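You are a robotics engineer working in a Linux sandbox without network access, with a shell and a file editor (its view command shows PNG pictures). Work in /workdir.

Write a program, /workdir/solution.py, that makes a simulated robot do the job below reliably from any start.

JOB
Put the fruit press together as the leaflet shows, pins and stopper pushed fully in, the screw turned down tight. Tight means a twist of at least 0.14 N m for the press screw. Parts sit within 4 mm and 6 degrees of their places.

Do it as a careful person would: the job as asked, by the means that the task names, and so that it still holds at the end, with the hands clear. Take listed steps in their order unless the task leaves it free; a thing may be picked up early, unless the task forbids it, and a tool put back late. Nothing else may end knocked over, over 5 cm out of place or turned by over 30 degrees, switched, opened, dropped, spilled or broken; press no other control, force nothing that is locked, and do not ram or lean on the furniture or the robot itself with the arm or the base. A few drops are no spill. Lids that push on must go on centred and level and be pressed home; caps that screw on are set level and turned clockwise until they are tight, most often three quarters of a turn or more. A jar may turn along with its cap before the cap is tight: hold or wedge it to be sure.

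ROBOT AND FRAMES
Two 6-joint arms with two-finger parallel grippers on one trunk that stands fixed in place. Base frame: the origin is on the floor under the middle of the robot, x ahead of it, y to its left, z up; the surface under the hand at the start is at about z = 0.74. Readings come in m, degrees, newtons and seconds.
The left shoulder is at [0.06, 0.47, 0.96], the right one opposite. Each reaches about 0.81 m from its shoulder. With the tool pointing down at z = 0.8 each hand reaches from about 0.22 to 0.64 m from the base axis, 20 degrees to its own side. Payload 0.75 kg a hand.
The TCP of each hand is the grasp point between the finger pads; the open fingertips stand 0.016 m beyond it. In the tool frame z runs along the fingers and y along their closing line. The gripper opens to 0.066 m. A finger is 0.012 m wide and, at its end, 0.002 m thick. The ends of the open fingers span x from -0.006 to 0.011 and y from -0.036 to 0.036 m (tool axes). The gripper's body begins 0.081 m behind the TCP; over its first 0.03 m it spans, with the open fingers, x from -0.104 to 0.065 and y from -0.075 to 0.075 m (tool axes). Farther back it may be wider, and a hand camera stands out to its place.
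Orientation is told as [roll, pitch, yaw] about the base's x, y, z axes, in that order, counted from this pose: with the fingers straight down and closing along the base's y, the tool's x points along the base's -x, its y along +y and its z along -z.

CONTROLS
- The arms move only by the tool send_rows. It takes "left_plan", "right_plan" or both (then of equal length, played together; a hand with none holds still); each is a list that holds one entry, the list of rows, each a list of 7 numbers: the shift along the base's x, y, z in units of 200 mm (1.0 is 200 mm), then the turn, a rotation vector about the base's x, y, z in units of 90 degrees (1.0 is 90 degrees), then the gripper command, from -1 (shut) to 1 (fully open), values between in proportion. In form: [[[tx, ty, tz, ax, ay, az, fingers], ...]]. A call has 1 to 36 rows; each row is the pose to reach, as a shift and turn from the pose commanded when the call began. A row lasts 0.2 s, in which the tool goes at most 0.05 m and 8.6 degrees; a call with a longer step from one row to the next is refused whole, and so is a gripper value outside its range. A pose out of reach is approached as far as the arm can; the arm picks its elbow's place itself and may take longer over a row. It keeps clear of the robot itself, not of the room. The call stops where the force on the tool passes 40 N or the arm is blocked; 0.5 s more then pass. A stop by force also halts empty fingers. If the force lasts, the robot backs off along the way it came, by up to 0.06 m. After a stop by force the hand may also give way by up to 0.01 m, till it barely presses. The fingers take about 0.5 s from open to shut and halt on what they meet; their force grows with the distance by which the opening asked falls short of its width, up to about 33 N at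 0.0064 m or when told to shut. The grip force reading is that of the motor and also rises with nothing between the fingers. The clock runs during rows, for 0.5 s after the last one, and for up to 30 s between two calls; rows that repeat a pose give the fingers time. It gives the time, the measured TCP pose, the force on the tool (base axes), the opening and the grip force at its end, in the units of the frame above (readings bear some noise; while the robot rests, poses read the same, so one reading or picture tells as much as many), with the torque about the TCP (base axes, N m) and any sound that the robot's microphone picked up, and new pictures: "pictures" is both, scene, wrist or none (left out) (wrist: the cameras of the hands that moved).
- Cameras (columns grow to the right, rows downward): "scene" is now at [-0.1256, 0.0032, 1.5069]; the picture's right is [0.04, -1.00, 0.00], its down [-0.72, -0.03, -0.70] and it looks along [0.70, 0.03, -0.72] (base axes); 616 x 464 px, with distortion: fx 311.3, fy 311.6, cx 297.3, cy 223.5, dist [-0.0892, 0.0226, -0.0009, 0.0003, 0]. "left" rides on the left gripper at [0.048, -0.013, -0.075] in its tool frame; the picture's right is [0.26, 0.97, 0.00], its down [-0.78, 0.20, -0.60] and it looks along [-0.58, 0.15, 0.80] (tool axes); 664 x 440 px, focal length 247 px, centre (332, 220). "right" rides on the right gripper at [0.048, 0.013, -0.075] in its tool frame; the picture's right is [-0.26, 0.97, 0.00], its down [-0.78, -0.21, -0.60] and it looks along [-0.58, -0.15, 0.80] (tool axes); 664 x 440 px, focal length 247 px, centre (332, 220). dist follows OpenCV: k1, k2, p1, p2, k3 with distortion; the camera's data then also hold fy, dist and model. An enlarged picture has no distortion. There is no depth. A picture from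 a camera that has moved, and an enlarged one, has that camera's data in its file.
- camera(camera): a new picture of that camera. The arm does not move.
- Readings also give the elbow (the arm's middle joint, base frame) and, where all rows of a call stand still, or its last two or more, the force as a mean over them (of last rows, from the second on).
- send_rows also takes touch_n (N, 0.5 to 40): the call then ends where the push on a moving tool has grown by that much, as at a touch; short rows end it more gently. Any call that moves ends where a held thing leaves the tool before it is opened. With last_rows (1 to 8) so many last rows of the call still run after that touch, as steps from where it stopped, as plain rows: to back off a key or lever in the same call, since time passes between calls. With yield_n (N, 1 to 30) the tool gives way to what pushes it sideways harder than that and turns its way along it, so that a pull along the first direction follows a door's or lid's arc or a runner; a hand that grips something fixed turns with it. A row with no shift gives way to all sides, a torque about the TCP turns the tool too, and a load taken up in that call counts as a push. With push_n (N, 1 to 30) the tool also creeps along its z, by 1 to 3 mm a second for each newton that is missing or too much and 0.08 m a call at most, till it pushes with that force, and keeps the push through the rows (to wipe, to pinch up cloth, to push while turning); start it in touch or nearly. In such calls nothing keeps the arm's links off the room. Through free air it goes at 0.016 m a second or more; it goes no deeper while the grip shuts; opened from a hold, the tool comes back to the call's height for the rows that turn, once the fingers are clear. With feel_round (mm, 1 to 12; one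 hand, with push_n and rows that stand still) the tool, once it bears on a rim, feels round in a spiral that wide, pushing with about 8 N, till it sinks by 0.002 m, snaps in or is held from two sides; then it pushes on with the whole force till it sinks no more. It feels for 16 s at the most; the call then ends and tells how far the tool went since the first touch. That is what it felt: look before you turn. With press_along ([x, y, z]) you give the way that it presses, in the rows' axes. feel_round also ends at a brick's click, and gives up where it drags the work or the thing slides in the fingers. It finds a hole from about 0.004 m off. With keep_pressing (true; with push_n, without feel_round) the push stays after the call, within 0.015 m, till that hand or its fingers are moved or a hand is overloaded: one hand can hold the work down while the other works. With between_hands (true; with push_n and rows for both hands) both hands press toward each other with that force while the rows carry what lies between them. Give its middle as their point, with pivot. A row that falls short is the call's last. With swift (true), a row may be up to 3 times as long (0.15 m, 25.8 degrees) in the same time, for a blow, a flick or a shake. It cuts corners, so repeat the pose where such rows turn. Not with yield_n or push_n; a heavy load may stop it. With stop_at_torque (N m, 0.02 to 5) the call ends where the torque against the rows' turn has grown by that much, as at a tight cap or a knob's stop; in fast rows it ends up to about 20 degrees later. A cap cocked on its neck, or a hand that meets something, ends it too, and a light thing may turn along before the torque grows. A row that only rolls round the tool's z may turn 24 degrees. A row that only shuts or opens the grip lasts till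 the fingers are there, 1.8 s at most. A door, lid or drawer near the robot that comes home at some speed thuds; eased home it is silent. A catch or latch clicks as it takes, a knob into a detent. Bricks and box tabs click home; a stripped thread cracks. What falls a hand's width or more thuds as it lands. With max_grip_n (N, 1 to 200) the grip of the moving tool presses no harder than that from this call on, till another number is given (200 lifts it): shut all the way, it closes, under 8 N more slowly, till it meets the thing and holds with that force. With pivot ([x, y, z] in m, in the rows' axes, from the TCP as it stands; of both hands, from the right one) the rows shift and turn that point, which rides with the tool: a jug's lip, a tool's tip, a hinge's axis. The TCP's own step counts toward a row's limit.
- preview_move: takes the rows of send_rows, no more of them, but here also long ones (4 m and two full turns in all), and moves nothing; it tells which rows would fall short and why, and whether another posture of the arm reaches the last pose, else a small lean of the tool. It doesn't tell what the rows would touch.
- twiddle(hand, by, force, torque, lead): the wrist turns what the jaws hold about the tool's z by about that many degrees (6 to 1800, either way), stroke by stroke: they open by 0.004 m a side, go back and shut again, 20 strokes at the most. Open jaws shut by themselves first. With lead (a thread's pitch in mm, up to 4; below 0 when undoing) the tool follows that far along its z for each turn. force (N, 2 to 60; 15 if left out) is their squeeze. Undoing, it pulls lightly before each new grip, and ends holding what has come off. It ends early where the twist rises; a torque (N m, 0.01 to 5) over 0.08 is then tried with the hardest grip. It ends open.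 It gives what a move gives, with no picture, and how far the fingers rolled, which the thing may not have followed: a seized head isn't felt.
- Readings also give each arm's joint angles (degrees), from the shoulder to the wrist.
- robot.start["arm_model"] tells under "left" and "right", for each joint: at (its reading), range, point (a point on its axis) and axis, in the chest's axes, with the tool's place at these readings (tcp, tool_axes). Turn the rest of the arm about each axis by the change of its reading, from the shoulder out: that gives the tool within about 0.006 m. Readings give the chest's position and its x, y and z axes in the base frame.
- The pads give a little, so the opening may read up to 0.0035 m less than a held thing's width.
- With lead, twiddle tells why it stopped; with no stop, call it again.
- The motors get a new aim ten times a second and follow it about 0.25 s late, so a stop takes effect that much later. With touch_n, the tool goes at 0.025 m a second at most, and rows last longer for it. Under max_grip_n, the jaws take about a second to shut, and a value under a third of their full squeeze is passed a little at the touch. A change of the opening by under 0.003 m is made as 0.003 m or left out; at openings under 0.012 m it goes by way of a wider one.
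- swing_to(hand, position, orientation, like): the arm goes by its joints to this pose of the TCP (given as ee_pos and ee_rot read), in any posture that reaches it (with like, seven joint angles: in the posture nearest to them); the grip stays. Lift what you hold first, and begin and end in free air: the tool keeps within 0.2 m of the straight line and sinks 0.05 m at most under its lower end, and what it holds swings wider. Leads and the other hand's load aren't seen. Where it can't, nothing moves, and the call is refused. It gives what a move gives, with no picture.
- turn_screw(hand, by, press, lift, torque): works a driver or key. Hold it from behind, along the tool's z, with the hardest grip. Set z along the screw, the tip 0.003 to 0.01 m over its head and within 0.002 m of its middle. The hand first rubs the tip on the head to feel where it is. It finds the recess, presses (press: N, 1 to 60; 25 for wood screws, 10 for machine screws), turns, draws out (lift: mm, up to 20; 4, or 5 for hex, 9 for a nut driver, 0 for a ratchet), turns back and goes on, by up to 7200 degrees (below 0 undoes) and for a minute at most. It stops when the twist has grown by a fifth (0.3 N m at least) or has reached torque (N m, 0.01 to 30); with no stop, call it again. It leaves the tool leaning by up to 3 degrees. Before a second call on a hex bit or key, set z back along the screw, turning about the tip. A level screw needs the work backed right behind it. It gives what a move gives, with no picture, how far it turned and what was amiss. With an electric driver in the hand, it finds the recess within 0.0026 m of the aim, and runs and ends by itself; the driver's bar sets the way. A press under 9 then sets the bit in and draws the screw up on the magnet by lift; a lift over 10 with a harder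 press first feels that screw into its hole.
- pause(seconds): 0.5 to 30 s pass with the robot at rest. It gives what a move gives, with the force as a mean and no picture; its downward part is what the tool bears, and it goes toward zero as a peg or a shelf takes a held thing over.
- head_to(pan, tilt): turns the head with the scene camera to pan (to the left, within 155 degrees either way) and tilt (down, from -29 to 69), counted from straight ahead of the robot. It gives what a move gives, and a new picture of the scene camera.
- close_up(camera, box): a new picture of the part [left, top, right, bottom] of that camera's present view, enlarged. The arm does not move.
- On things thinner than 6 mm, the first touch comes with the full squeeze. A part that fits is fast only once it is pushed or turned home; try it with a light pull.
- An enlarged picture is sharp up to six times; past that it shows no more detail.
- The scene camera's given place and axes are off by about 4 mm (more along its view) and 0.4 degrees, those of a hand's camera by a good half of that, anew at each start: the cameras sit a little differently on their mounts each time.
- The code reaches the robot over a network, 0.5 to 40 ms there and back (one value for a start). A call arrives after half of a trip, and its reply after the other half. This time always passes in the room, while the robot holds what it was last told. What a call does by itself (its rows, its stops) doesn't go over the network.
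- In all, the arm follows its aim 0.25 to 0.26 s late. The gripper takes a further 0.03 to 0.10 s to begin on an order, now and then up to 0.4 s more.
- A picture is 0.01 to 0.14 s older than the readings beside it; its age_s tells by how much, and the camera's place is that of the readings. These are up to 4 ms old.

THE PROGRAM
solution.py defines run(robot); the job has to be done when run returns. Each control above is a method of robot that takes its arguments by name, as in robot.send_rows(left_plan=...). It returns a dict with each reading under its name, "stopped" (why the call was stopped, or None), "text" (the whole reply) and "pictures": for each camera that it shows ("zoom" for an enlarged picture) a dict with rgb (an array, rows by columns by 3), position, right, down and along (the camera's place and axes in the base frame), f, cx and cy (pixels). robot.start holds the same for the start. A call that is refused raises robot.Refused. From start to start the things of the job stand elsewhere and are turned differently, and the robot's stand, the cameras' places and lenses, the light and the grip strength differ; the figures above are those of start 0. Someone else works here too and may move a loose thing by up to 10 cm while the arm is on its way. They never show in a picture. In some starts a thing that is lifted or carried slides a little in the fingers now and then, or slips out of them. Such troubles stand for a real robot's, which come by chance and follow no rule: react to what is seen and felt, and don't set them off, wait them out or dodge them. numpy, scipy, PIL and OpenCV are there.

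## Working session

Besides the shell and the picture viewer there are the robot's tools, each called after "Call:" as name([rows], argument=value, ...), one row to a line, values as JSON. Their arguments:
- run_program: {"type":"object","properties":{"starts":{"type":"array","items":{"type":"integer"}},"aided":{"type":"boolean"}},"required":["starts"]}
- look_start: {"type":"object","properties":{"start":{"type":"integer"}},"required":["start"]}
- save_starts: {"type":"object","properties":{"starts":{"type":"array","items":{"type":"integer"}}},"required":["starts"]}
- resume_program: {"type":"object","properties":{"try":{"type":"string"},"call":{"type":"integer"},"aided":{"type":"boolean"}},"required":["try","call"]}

Start 0 reads:
time_s: 0.0
left_ee_pos: [0.2696, 0.767, 1.0934]
left_ee_rot: [-1.2, 0.8, 0.1]
left_ft_force: [-0.2, 0.5, -0.3]
left_ft_torque: [0.04, -0.05, 0.0]
left_gripper_width: 0.0659
left_finger_force: 0.1
left_joint angles: [-54.7, 2.2, 0.0, 81.0, 0.0, 98.3, -54.7]
left_elbow: [0.101, 0.5278, 1.2581]
right_ee_pos: [0.2845, -0.0558, 1.0771]
right_ee_rot: [-0.6, 0.4, 0.2]
right_ft_force: [0.7, 0.4, 0.6]
right_ft_torque: [-0.03, -0.03, -0.02]
right_gripper_width: 0.0659
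right_finger_force: 0.0
right_joint angles: [61.5, 25.3, 0.0, 51.1, 0.1, 104.3, 61.3]
right_elbow: [0.147, -0.3099, 1.2061]
chest position: [0.0001, 0.0, 0.9602]
chest axes: [[1.0, 0.0, 0.0], [0.0, 1.0, 0.0], [0.0, 0.0, 1.0]]
head pan, tilt: [2.2, 45.9]
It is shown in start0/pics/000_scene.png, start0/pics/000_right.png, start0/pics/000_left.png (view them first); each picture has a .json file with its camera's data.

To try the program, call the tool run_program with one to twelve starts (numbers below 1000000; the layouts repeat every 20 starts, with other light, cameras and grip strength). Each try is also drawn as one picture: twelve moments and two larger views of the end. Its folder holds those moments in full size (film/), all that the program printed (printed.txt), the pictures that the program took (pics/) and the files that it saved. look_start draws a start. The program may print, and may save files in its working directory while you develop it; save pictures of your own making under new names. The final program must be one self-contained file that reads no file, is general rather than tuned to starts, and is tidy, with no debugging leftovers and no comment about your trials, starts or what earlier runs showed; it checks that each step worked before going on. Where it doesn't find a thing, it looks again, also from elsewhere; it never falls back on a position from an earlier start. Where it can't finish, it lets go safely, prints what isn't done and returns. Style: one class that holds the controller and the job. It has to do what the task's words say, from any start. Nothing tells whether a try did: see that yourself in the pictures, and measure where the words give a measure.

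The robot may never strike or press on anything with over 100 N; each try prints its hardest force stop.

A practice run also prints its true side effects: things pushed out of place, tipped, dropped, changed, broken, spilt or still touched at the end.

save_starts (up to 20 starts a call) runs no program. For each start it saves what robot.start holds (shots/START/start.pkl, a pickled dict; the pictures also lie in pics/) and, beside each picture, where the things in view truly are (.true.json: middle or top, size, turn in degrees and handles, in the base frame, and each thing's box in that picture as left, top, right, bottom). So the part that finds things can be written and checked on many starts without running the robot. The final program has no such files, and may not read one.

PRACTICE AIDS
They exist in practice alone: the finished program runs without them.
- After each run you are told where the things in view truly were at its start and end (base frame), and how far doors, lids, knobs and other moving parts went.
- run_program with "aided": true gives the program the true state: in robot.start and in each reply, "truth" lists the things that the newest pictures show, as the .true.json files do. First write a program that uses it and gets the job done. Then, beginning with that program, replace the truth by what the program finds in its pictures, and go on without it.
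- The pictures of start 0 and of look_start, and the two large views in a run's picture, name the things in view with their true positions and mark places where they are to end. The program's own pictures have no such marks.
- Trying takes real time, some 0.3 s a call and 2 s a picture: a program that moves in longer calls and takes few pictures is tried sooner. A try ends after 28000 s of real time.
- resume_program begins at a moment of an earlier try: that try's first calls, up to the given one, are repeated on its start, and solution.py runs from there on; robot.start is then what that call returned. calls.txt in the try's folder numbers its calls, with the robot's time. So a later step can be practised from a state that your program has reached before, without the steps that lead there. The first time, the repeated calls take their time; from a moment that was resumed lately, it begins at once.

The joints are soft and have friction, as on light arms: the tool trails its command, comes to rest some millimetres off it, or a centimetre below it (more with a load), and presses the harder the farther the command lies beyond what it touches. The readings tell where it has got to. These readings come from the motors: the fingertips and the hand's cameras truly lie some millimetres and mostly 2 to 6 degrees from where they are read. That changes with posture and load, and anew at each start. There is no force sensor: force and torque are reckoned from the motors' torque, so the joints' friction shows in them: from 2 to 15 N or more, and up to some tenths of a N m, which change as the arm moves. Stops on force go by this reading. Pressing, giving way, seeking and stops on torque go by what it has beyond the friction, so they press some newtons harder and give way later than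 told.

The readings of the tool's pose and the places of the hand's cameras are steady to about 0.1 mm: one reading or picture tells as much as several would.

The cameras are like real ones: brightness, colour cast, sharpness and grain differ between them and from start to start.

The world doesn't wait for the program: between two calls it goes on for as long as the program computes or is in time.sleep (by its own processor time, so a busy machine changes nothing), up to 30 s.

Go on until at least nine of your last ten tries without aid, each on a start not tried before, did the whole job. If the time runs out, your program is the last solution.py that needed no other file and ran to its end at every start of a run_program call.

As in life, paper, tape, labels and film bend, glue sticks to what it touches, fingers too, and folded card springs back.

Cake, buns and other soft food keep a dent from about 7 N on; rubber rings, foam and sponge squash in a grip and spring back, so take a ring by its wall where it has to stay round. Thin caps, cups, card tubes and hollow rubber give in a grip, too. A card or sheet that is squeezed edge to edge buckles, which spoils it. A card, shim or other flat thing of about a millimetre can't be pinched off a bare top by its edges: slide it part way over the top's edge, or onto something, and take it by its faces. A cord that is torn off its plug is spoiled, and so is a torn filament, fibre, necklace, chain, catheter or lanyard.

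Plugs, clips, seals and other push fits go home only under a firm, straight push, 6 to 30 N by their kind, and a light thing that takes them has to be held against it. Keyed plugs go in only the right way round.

```bash
cd /workdir; ls -laR . | head -60; cat start0/pics/*.json; nproc; free -g; python3 -c "import cv2, scipy, numpy; print(cv2.__version__, scipy.__version__, numpy.__version__)"; pip list 2>/dev/null
```

```text
.:
total 16
drwxr-xr-x  4 agent agent 4096 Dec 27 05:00 .
drwxr-xr-x 22 root  root  4096 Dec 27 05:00 ..
drwxr-xr-x  2 agent agent 4096 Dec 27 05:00 pics
drwxr-xr-x  3 agent agent 4096 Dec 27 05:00 start0

./pics:
total 8
drwxr-xr-x 2 agent agent 4096 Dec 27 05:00 .
drwxr-xr-x 4 agent agent 4096 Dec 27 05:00 ..

./start0:
total 12
drwxr-xr-x 3 agent agent 4096 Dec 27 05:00 .
drwxr-xr-x 4 agent agent 4096 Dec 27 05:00 ..
drwxr-xr-x 2 agent agent 4096 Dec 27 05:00 pics

./start0/pics:
total 1276
drwxr-xr-x 2 agent agent   4096 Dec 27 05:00 .
drwxr-xr-x 3 agent agent   4096 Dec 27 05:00 ..
-rw-r--r-- 1 agent agent    199 Jan  1  1970 000_left.json
-rw-r--r-- 1 agent agent 437322 Jan  1  1970 000_left.png
-rw-r--r-- 1 agent agent    201 Jan  1  1970 000_right.json
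-rw-r--r-- 1 agent agent 446979 Jan  1  1970 000_right.png
-rw-r--r-- 1 agent agent    278 Jan  1  1970 000_scene.json
-rw-r--r-- 1 agent agent 396840 Jan  1  1970 000_scene.png
{"position": [0.2235, 0.7554, 1.1705], "right": [-0.2566, 0.9664, -0.0157], "down": [0.7846, 0.2177, 0.5805], "along": [0.5644, 0.1367, -0.8141], "f": 246.6, "cx": 332.0, "cy": 220.0, "age_s": 0.019}{"position": [0.2368, -0.0427, 1.1513], "right": [0.2537, 0.9672, -0.0114], "down": [0.7803, -0.1976, 0.5934], "along": [0.5717, -0.1594, -0.8048], "f": 246.6, "cx": 332.0, "cy": 220.0, "age_s": 0.023}{"position": [-0.1256, 0.0032, 1.5069], "right": [0.0387, -0.9993, 0.0], "down": [-0.7176, -0.0278, -0.6959], "along": [0.6954, 0.0269, -0.7182], "f": 311.3, "cx": 297.3, "cy": 223.5, "fy": 311.6, "dist": [-0.0892, 0.0226, -0.0009, 0.0003, 0], "model": "radial", "age_s": 0.023}2
               total        used        free      shared  buff/cache   available
Mem:               3           0           3           0           0           3
Swap:              0           0           0
4.12.0 1.16.1 2.3.5
```

View /workdir/start0/pics/000_scene.png

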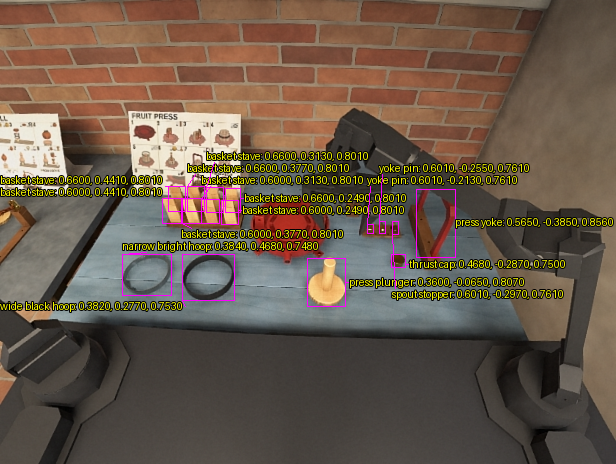

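View /workdir/start0/pics/000_right.png

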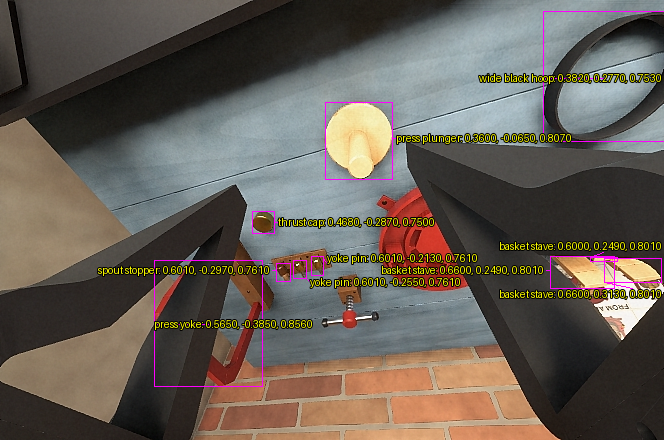

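View /workdir/start0/pics/000_left.png

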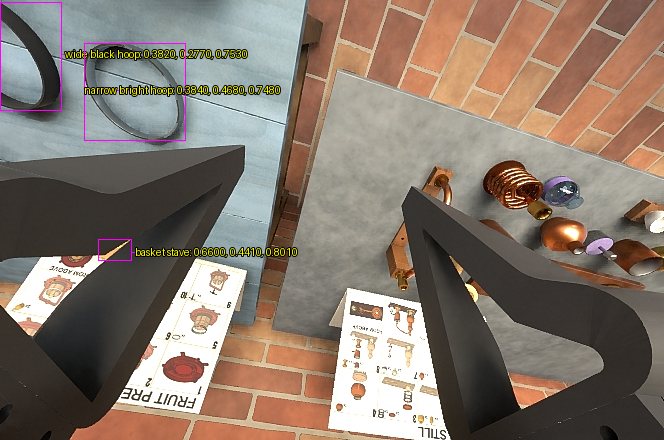

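Call:
save_starts(starts=[0,1,2,3,4,5,6,7,8,9,10,11,12,13,14,15,16,17,18,19])

```text
shots/0: start.pkl, pics/000_scene.true.json, pics/000_right.true.json, pics/000_left.true.json
shots/1: start.pkl, pics/000_scene.true.json, pics/000_right.true.json, pics/000_left.true.json
shots/2: start.pkl, pics/000_scene.true.json, pics/000_right.true.json, pics/000_left.true.json
shots/3: start.pkl, pics/000_scene.true.json, pics/000_right.true.json, pics/000_left.true.json
shots/4: start.pkl, pics/000_scene.true.json, pics/000_right.true.json, pics/000_left.true.json
shots/5: start.pkl, pics/000_scene.true.json, pics/000_right.true.json, pics/000_left.true.json
shots/6: start.pkl, pics/000_scene.true.json, pics/000_right.true.json, pics/000_left.true.json
shots/7: start.pkl, pics/000_scene.true.json, pics/000_right.true.json, pics/000_left.true.json
shots/8: start.pkl, pics/000_scene.true.json, pics/000_right.true.json, pics/000_left.true.json
shots/9: start.pkl, pics/000_scene.true.json, pics/000_right.true.json, pics/000_left.true.json
shots/10: start.pkl, pics/000_scene.true.json, pics/000_right.true.json, pics/000_left.true.json
shots/11: start.pkl, pics/000_scene.true.json, pics/000_right.true.json, pics/000_left.true.json
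shots/12: start.pkl, pics/000_scene.true.json, pics/000_right.true.json, pics/000_left.true.json
shots/13: start.pkl, pics/000_scene.true.json, pics/000_right.true.json, pics/000_left.true.json
shots/14: start.pkl, pics/000_scene.true.json, pics/000_right.true.json, pics/000_left.true.json
shots/15: start.pkl, pics/000_scene.true.json, pics/000_right.true.json, pics/000_left.true.json
shots/16: start.pkl, pics/000_scene.true.json, pics/000_right.true.json, pics/000_left.true.json
shots/17: start.pkl, pics/000_scene.true.json, pics/000_right.true.json, pics/000_left.true.json
shots/18: start.pkl, pics/000_scene.true.json, pics/000_right.true.json, pics/000_left.true.json
shots/19: start.pkl, pics/000_scene.true.json, pics/000_right.true.json, pics/000_left.true.json
```

```bash
cd /workdir; cat > solution.py <<'EOF'
import pickle
from PIL import Image
def run(robot):
    s = robot.start
    print({k:(v if k not in('pictures',) else None) for k,v in s.items()})
    r = robot.close_up(camera="scene", box=[120,105,250,200])
    print(r['text'])
    r = robot.close_up(camera="scene", box=[125,108,190,157])
    r = robot.close_up(camera="scene", box=[180,108,245,157])
    r = robot.close_up(camera="scene", box=[125,145,190,194])
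    r = robot.close_up(camera="scene", box=[180,145,245,194])
    r = robot.close_up(camera="scene", box=[240,190,345,270])
    r = robot.close_up(camera="scene", box=[350,180,470,270])
    r = robot.close_up(camera="scene", box=[155,170,255,245])
    r = robot.close_up(camera="scene", box=[115,230,245,320])
EOF
```

```text
(no output)
```

Call:
run_program(starts=[0], aided=true)

```text
start 0: the program ran to its end; ended at 0 s after 9 calls; force stops 0; side effects: none; picture: runs/002_start0/film.png
truly, at the start (base frame, m): basket stave middle [0.6, 0.441, 0.801], turned -90.0 degrees; basket stave middle [0.6, 0.377, 0.801], turned -90.0 degrees; basket stave middle [0.6, 0.313, 0.801], turned -90.0 degrees; basket stave middle [0.6, 0.249, 0.801], turned -90.0 degrees; basket stave middle [0.66, 0.441, 0.801], turned -90.0 degrees; basket stave middle [0.66, 0.377, 0.801], turned -90.0 degrees; basket stave middle [0.66, 0.313, 0.801], turned -90.0 degrees; basket stave middle [0.66, 0.249, 0.801], turned -90.0 degrees; wide black hoop middle [0.382, 0.277, 0.753], turned -82.0 degrees; narrow bright hoop middle [0.384, 0.468, 0.748], turned -107.0 degrees; press plunger middle [0.36, -0.065, 0.807], turned -67.0 degrees; thrust cap middle [0.468, -0.287, 0.75], turned -117.0 degrees; press yoke middle [0.565, -0.385, 0.856], turned 0.0 degrees; yoke pin middle [0.601, -0.213, 0.761], turned -90.0 degrees; yoke pin middle [0.601, -0.255, 0.761], turned -90.0 degrees; spout stopper middle [0.601, -0.297, 0.761], turned -90.0 degrees
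truly, at the end (base frame, m): basket stave middle [0.6, 0.441, 0.801], turned -90.0 degrees; basket stave middle [0.6, 0.377, 0.801], turned -90.0 degrees; basket stave middle [0.6, 0.313, 0.801], turned -90.0 degrees; basket stave middle [0.6, 0.249, 0.801], turned -90.0 degrees; basket stave middle [0.66, 0.441, 0.801], turned -90.0 degrees; basket stave middle [0.66, 0.377, 0.801], turned -90.0 degrees; basket stave middle [0.66, 0.313, 0.801], turned -90.0 degrees; basket stave middle [0.66, 0.249, 0.801], turned -90.0 degrees; wide black hoop middle [0.382, 0.277, 0.753], turned -82.0 degrees; narrow bright hoop middle [0.384, 0.468, 0.748], turned -107.0 degrees; press plunger middle [0.36, -0.065, 0.807], turned -67.0 degrees; thrust cap middle [0.468, -0.287, 0.75], turned -117.0 degrees; press yoke middle [0.565, -0.385, 0.856], turned 0.0 degrees; yoke pin middle [0.601, -0.213, 0.761], turned -90.0 degrees; yoke pin middle [0.601, -0.255, 0.761], turned -90.0 degrees; spout stopper middle [0.601, -0.297, 0.761], turned -90.0 degrees
4, 0.468, 0.748], 'size': [0.136, 0.136, 0.016], 'yaw': -107.0, 'tilt': 0, 'foot_top_z': [0.74, 0.756]}, {'name': 'press plunger', 'centre': [0.36, -0.065, 0.807], 'size': [0.104, 0.104, 0.135], 'yaw': -67.0, 'tilt': 0, 'foot_top_z': [0.74, 0.875]}, {'name': 'thrust cap', 'centre': [0.468, -0.287, 0.75], 'size': [0.04, 0.04, 0.02], 'yaw': -117.0, 'tilt': 0, 'foot_top_z': [0.74, 0.76]}, {'name': 'press yoke', 'centre': [0.565, -0.385, 0.856], 'size': [0.216, 0.036, 0.224], 'yaw': 0.0, 'tilt': 0, 'foot_top_z': [0.744, 0.968]}, {'name': 'yoke pin', 'centre': [0.601, -0.213, 0.761], 'size': [0.018, 0.048, 0.018], 'yaw': -90.0, 'tilt': 0, 'foot_top_z': [0.752, 0.77]}, {'name': 'yoke pin', 'centre': [0.601, -0.255, 0.761], 'size': [0.018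, 0.048, 0.018], 'yaw': -90.0, 'tilt': 0, 'foot_top_z': [0.752, 0.77]}, {'name': 'spout stopper', 'centre': [0.601, -0.297, 0.761], 'size': [0.018, 0.048, 0.018], 'yaw': -90.0, 'tilt': 0, 'foot_top_z': [0.752, 0.77]}], 'pictures': None, 'arm_model': {'left': {'at': [-54.74, 2.16, 0.0, 81.03, -0.04, 98.28, -54.72], 'range': [[-175.0, 175.0], [-104.0, 70.0], [0.0, 0.0], [2.0, 178.0], [-175.0, 175.0], [-105.0, 126.0], [-175.0, 175.0]], 'point': [[0.06, 0.47, -0.0481], [0.06, 0.47, 0.0], [0.06, 0.47, 0.0], [0.1009, 0.5278, 0.2975], [0.2155, 0.69, 0.3213], [0.2728, 0.771, 0.3331], [0.2712, 0.7689, 0.2284]], 'axis': [[0.0, 0.0, -1.0], [-0.8165, 0.5773, 0.0], [0.0, 0.0, 0.0], [-0.8165, 0.5773, 0.0], [-0.5732, -0.8108, -0.1186], [-0.8166, 0.5772, 0.0007], [0.0154, 0.0206, 0.9997]], 'slides': [False, False, False, False, False, False, False], 'tcp': [0.2698, 0.7669, 0.1334], 'tool_axes': [[-0.9999, -0.0011, 0.0146], [-0.0014, 0.9998, -0.0206], [-0.0146, -0.0206, -0.9997]]}, 'right': {'at': [61.51, 25.26, 0.0, 51.13, 0.09, 104.33, 61.31], 'range': [[-175.0, 175.0], [-104.0, 70.0], [0.0, 0.0], [2.0, 178.0], [-175.0, 175.0], [-105.0, 126.0], [-175.0, 175.0]], 'point': [[0.06, -0.47, -0.048], [0.06, -0.47, 0.0], [0.06, -0.47, 0.0], [0.1468, -0.3102, 0.2459], [0.2395, -0.1393, 0.293], [0.2859, -0.0539, 0.3165], [0.2851, -0.055, 0.2118]], 'axis': [[0.0, 0.0, 1.0], [-0.8789, 0.4771, 0.0], [0.0, 0.0, 0.0], [-0.8789, 0.4771, 0.0], [0.4637, 0.8542, 0.2353], [-0.879, 0.4767, 0.0015], [-0.0072, -0.0103, -0.9999]], 'slides': [False, False, False, False, False, False, False], 'tcp': [0.2845, -0.0559, 0.1168], 'tool_axes': [[-1.0, -0.0031, 0.0065], [-0.0031, 0.9999, -0.0102], [-0.0065, -0.0103, -0.9999]]}}}
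4.49 times; it has an f, cx and cy of its own
```

```bash
cd /workdir; ls runs/002_start0 runs/002_start0/pics; cat runs/002_start0/printed.txt | head -c 6000; cat shots/0/pics/000_scene.true.json
```

```text
runs/002_start0:
calls.txt
film
film.png
pics
printed.txt
solution.py

runs/002_start0/pics:
000_left.json
000_left.png
000_right.json
000_right.png
000_scene.json
000_scene.png
001_zoom.json
001_zoom.png
002_zoom.json
002_zoom.png
003_zoom.json
003_zoom.png
004_zoom.json
004_zoom.png
005_zoom.json
005_zoom.png
006_zoom.json
006_zoom.png
007_zoom.json
007_zoom.png
008_zoom.json
008_zoom.png
009_zoom.json
009_zoom.png
{'stopped': None, 'text': 'time_s: 0.0\nleft_ee_pos: [0.2696, 0.767, 1.0934]\nleft_ee_rot: [-1.2, 0.8, 0.1]\nleft_ft_force: [-0.2, 0.5, -0.3]\nleft_ft_torque: [0.04, -0.05, 0.0]\nleft_gripper_width: 0.0659\nleft_finger_force: 0.1\nleft_joint angles: [-54.7, 2.2, 0.0, 81.0, 0.0, 98.3, -54.7]\nleft_elbow: [0.101, 0.5278, 1.2581]\nright_ee_pos: [0.2845, -0.0558, 1.0771]\nright_ee_rot: [-0.6, 0.4, 0.2]\nright_ft_force: [0.7, 0.4, 0.6]\nright_ft_torque: [-0.03, -0.03, -0.02]\nright_gripper_width: 0.0659\nright_finger_force: 0.0\nright_joint angles: [61.5, 25.3, 0.0, 51.1, 0.1, 104.3, 61.3]\nright_elbow: [0.147, -0.3099, 1.2061]\nchest position: [0.0001, 0.0, 0.9602]\nchest axes: [[1.0, 0.0, 0.0], [0.0, 1.0, 0.0], [0.0, 0.0, 1.0]]\nhead pan, tilt: [2.2, 45.9]', 'time_s': 0.0, 'left_ee_pos': [0.2696, 0.767, 1.0934], 'left_ee_rot': [-1.2, 0.8, 0.1], 'left_ft_force': [-0.2, 0.5, -0.3], 'left_ft_torque': [0.04, -0.05, 0.0], 'left_gripper_width': 0.0659, 'left_finger_force': 0.1, 'left_joint angles': [-54.7, 2.2, 0.0, 81.0, 0.0, 98.3, -54.7], 'left_elbow': [0.101, 0.5278, 1.2581], 'right_ee_pos': [0.2845, -0.0558, 1.0771], 'right_ee_rot': [-0.6, 0.4, 0.2], 'right_ft_force':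 [0.7, 0.4, 0.6], 'right_ft_torque': [-0.03, -0.03, -0.02], 'right_gripper_width': 0.0659, 'right_finger_force': 0.0, 'right_joint angles': [61.5, 25.3, 0.0, 51.1, 0.1, 104.3, 61.3], 'right_elbow': [0.147, -0.3099, 1.2061], 'chest position': [0.0001, 0.0, 0.9602], 'chest axes': [[1.0, 0.0, 0.0], [0.0, 1.0, 0.0], [0.0, 0.0, 1.0]], 'head pan, tilt': [2.2, 45.9], 'truth': [{'name': 'basket stave', 'centre': [0.6, 0.441, 0.801], 'size': [0.039, 0.014, 0.115], 'yaw': -90.0, 'tilt': 0, 'foot_top_z': [0.744, 0.859]}, {'name': 'basket stave', 'centre': [0.6, 0.377, 0.801], 'size': [0.039, 0.014, 0.115], 'yaw': -90.0, 'tilt': 0, 'foot_top_z': [0.744, 0.859]}, {'name': 'basket stave', 'centre': [0.6, 0.313, 0.801], 'size': [0.039, 0.014, 0.115], 'yaw': -90.0, 'tilt': 0, 'foot_top_z': [0.744, 0.859]}, {'name': 'basket stave', 'centre': [0.6, 0.249, 0.801], 'size': [0.039, 0.014, 0.115], 'yaw': -90.0, 'tilt': 0, 'foot_top_z': [0.744, 0.859]}, {'name': 'basket stave', 'centre': [0.66, 0.441, 0.801], 'size': [0.039, 0.014, 0.115], 'yaw': -90.0, 'tilt': 0, 'foot_top_z': [0.744, 0.859]}, {'name': 'basket stave', 'centre': [0.66, 0.377, 0.801], 'size': [0.039, 0.014, 0.115], 'yaw': -90.0, 'tilt': 0, 'foot_top_z': [0.744, 0.859]}, {'name': 'basket stave', 'centre': [0.66, 0.313, 0.801], 'size': [0.039, 0.014, 0.115], 'yaw': -90.0, 'tilt': 0, 'foot_top_z': [0.744, 0.859]}, {'name': 'basket stave', 'centre': [0.66, 0.249, 0.801], 'size': [0.039, 0.014, 0.115], 'yaw': -90.0, 'tilt': 0, 'foot_top_z': [0.744, 0.859]}, {'name': 'wide black hoop', 'centre': [0.382, 0.277, 0.753], 'size': [0.145, 0.145, 0.026], 'yaw': -82.0, 'tilt': 0, 'foot_top_z': [0.74, 0.766]}, {'name': 'narrow bright hoop', 'centre': [0.384, 0.468, 0.748], 'size': [0.136, 0.136, 0.016], 'yaw': -107.0, 'tilt': 0, 'foot_top_z':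 [0.74, 0.756]}, {'name': 'press plunger', 'centre': [0.36, -0.065, 0.807], 'size': [0.104, 0.104, 0.135], 'yaw': -67.0, 'tilt': 0, 'foot_top_z': [0.74, 0.875]}, {'name': 'thrust cap', 'centre': [0.468, -0.287, 0.75], 'size': [0.04, 0.04, 0.02], 'yaw': -117.0, 'tilt': 0, 'foot_top_z': [0.74, 0.76]}, {'name': 'press yoke', 'centre': [0.565, -0.385, 0.856], 'size': [0.216, 0.036, 0.224], 'yaw': 0.0, 'tilt': 0, 'foot_top_z': [0.744, 0.968]}, {'name': 'yoke pin', 'centre': [0.601, -0.213, 0.761], 'size': [0.018, 0.048, 0.018], 'yaw': -90.0, 'tilt': 0, 'foot_top_z': [0.752, 0.77]}, {'name': 'yoke pin', 'centre': [0.601, -0.255, 0.761], 'size': [0.018, 0.048, 0.018], 'yaw': -90.0, 'tilt': 0, 'foot_top_z': [0.752, 0.77]}, {'name': 'spout stopper', 'centre': [0.601, -0.297, 0.761], 'size': [0.018, 0.048, 0.018], 'yaw': -90.0, 'tilt': 0, 'foot_top_z': [0.752, 0.77]}], 'pictures': None, 'arm_model': {'left': {'at': [-54.74, 2.16, 0.0, 81.03, -0.04, 98.28, -54.72], 'range': [[-175.0, 175.0], [-104.0, 70.0], [0.0, 0.0], [2.0, 178.0], [-175.0, 175.0], [-105.0, 126.0], [-175.0, 175.0]], 'point': [[0.06, 0.47, -0.0481], [0.06, 0.47, 0.0], [0.06, 0.47, 0.0], [0.1009, 0.5278, 0.2975], [0.2155, 0.69, 0.3213], [0.2728, 0.771, 0.3331], [0.2712, 0.7689, 0.2284]], 'axis': [[0.0, 0.0, -1.0], [-0.8165, 0.5773, 0.0], [0.0, 0.0, 0.0], [-0.8165, 0.5773, 0.0], [-0.5732, -0.8108, -0.1186], [-0.8166, 0.5772, 0.0007], [0.0154, 0.0206, 0.9997]], 'slides': [False, False, False, False, False, False, False], 'tcp': [0.2698, 0.7669, 0.1334], 'tool_axes': [[-0.9999, -0.0011, 0.0146], [-0.0014, 0.9998, -0.0206], [-0.0146, -0.0206, -0.9997]]}, 'right': {'at': [61.51, 25.26, 0.0, 51.13, 0.09, 104.33, 61.31], 'range': [[-175.0, 175.0], [-104.0, 70.0], [0.0, 0.0], [2.0, 178.0], [-175.0, 175.0], [-105.0, 126.0],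 [-175.0, 175.0]], 'point': [[0.06, -0.47, -0.048], [0.06, -0.47, 0.0], [0.06, -0.47, 0.0], [0.1468, -0.3102, 0.2459], [0.2395, -0.1393, 0.293], [0.2859, -0.0539, 0.3165], [0.2851, -0.055, 0.2118]], 'axis': [[0.0, 0.0, 1.0], [-0.8789, 0.4771, 0.0], [0.0, 0.0, 0.0], [-0.8789, 0.4771, 0.0], [0.4637, 0.8542, 0.2353], [-0.879, 0.4767, 0.0015], [-0.0072, -0.0103, -0.9999]], 'slides': [False, False, False, False, False, False, False], 'tcp': [0.2845, -0.0559, 0.1168], 'tool_axes': [[-1.0, -0.0031, 0.0065], [-0.0031, 0.9999, -0.0102], [-0.0065, -0.0103, -0.9999]]}}}
4.49 times; it has an f, cx and cy of its own
{"time_s": 0.0, "things": [{"name": "basket stave", "centre": [0.6, 0.441, 0.801], "size": [0.039, 0.014, 0.115], "yaw": -90.0, "tilt": 0, "foot_top_z": [0.744, 0.859], "box": [162, 198, 182, 223]}, {"name": "basket stave", "centre": [0.6, 0.377, 0.801], "size": [0.039, 0.014, 0.115], "yaw": -90.0, "tilt": 0, "foot_top_z": [0.744, 0.859], "box": [181, 198, 201, 223]}, {"name": "basket stave", "centre": [0.6, 0.313, 0.801], "size": [0.039, 0.014, 0.115], "yaw": -90.0, "tilt": 0, "foot_top_z": [0.744, 0.859], "box": [201, 199, 219, 223]}, {"name": "basket stave", "centre": [0.6, 0.249, 0.801], "size": [0.039, 0.014, 0.115], "yaw": -90.0, "tilt": 0, "foot_top_z": [0.744, 0.859], "box": [221, 200, 238, 224]}, {"name": "basket stave", "centre": [0.66, 0.441, 0.801], "size": [0.039, 0.014, 0.115], "yaw": -90.0, "tilt": 0, "foot_top_z": [0.744, 0.859], "box": [168, 186, 185, 211]}, {"name": "basket stave", "centre": [0.66, 0.377, 0.801], "size": [0.039, 0.014, 0.115], "yaw": -90.0, "tilt": 0, "foot_top_z": [0.744, 0.859], "box": [187, 186, 204, 211]}, {"name": "basket stave", "centre": [0.66, 0.313, 0.801], "size": [0.039, 0.014, 0.115], "yaw": -90.0, "tilt": 0, "foot_top_z": [0.744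, 0.859], "box": [206, 187, 223, 212]}, {"name": "basket stave", "centre": [0.66, 0.249, 0.801], "size": [0.039, 0.014, 0.115], "yaw": -90.0, "tilt": 0, "foot_top_z": [0.744, 0.859], "box": [225, 188, 240, 212]}, {"name": "wide black hoop", "centre": [0.382, 0.277, 0.753], "size": [0.145, 0.145, 0.026], "yaw": -82.0, "tilt": 0, "foot_top_z": [0.74, 0.766], "box": [182, 254, 234, 300]}, {"name": "narrow bright hoop", "centre": [0.384, 0.468, 0.748], "size": [0.136, 0.136, 0.016], "yaw": -107.0, "tilt": 0, "foot_top_z": [0.74, 0.756], "box": [122, 254, 171, 295]}, {"name": "press plunger", "centre": [0.36, -0.065, 0.807], "size": [0.104, 0.104, 0.135], "yaw": -67.0, "tilt": 0, "foot_top_z": [0.74, 0.875], "box": [307, 258, 345, 306]}, {"name": "thrust cap", "centre": [0.468, -0.287, 0.75], "size": [0.04, 0.04, 0.02], "yaw": -117.0, "tilt": 0, "foot_top_z": [0.74, 0.76], "box": [391, 254, 405, 267]}, {"name": "press yoke", "centre": [0.565, -0.385, 0.856], "size": [0.216, 0.036, 0.224], "yaw": 0.0, "tilt": 0, "foot_top_z": [0.744, 0.968], "box": [416, 189, 455, 257]}, {"name": "yoke pin", "centre": [0.601, -0.213, 0.761], "size": [0.018, 0.048, 0.018], "yaw": -90.0, "tilt": 0, "foot_top_z": [0.752, 0.77], "box": [367, 224, 373, 233]}, {"name": "yoke pin", "centre": [0.601, -0.255, 0.761], "size": [0.018, 0.048, 0.018], "yaw": -90.0, "tilt": 0, "foot_top_z": [0.752, 0.77], "box": [379, 221, 385, 233]}, {"name": "spout stopper", "centre": [0.601, -0.297, 0.761], "size": [0.018, 0.048, 0.018], "yaw": -90.0, "tilt": 0, "foot_top_z": [0.752, 0.77], "box": [392, 221, 398, 234]}]}
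```

View /workdir/runs/002_start0/film.png

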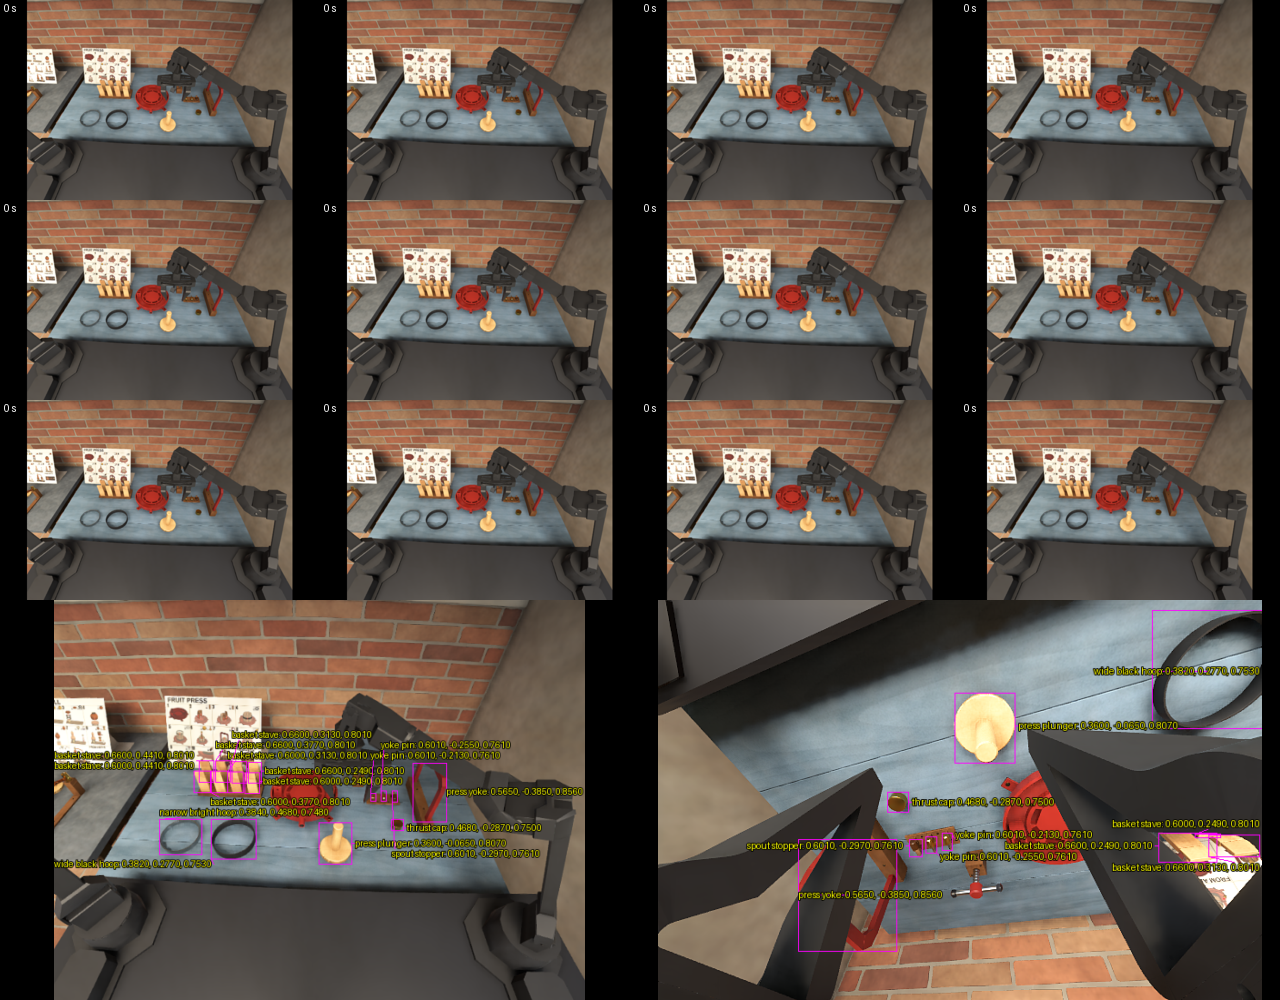

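View /workdir/runs/002_start0/pics/001_zoom.png

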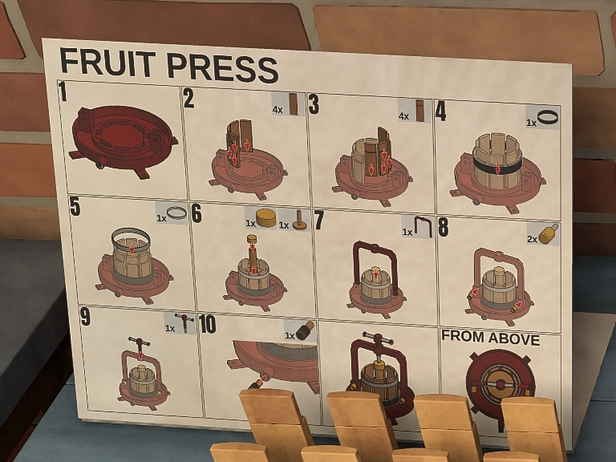

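View /workdir/runs/002_start0/pics/006_zoom.png

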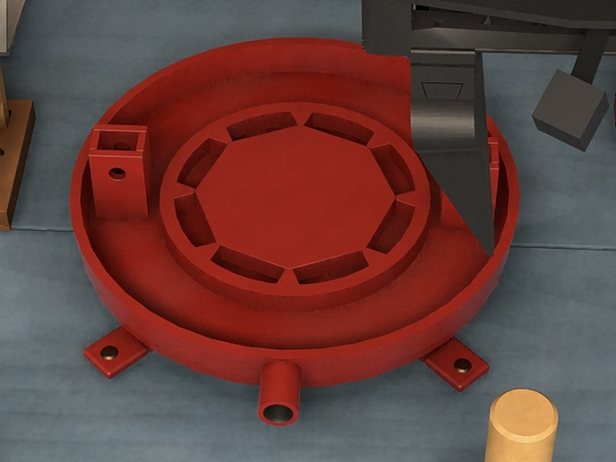

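View /workdir/runs/002_start0/pics/007_zoom.png

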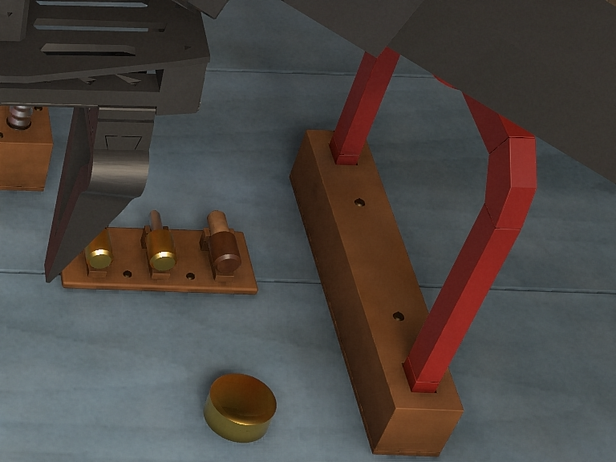

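View /workdir/runs/002_start0/pics/008_zoom.png

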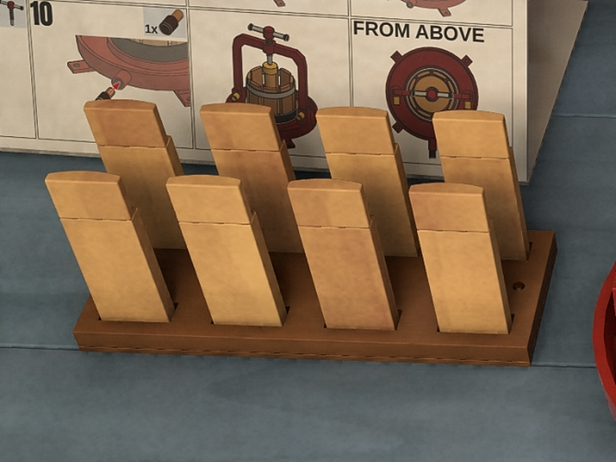

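```bash
cd /workdir; mkdir -p tmp; python3 -c "
from PIL import Image
ims=[Image.open(f'runs/002_start0/pics/00{i}_zoom.png') for i in (2,3,4,5)]
w,h=ims[0].size
print(w,h)
o=Image.new('RGB',(2*w,2*h))
for i,im in enumerate(ims): o.paste(im,((i%2)*w,(i//2)*h))
o.save('tmp/leaf.png')
import pickle
o=Image.new('RGB',(4*400,5*240))
for i in range(20):
    s=pickle.load(open(f'shots/{i}/start.pkl','rb'))
    im=Image.fromarray(s['pictures']['scene']['rgb']).crop((100,100,500,340))
    o.paste(im,((i%4)*400,(i//4)*240))
o.save('tmp/all.png')
"
```

```text
616 462
```

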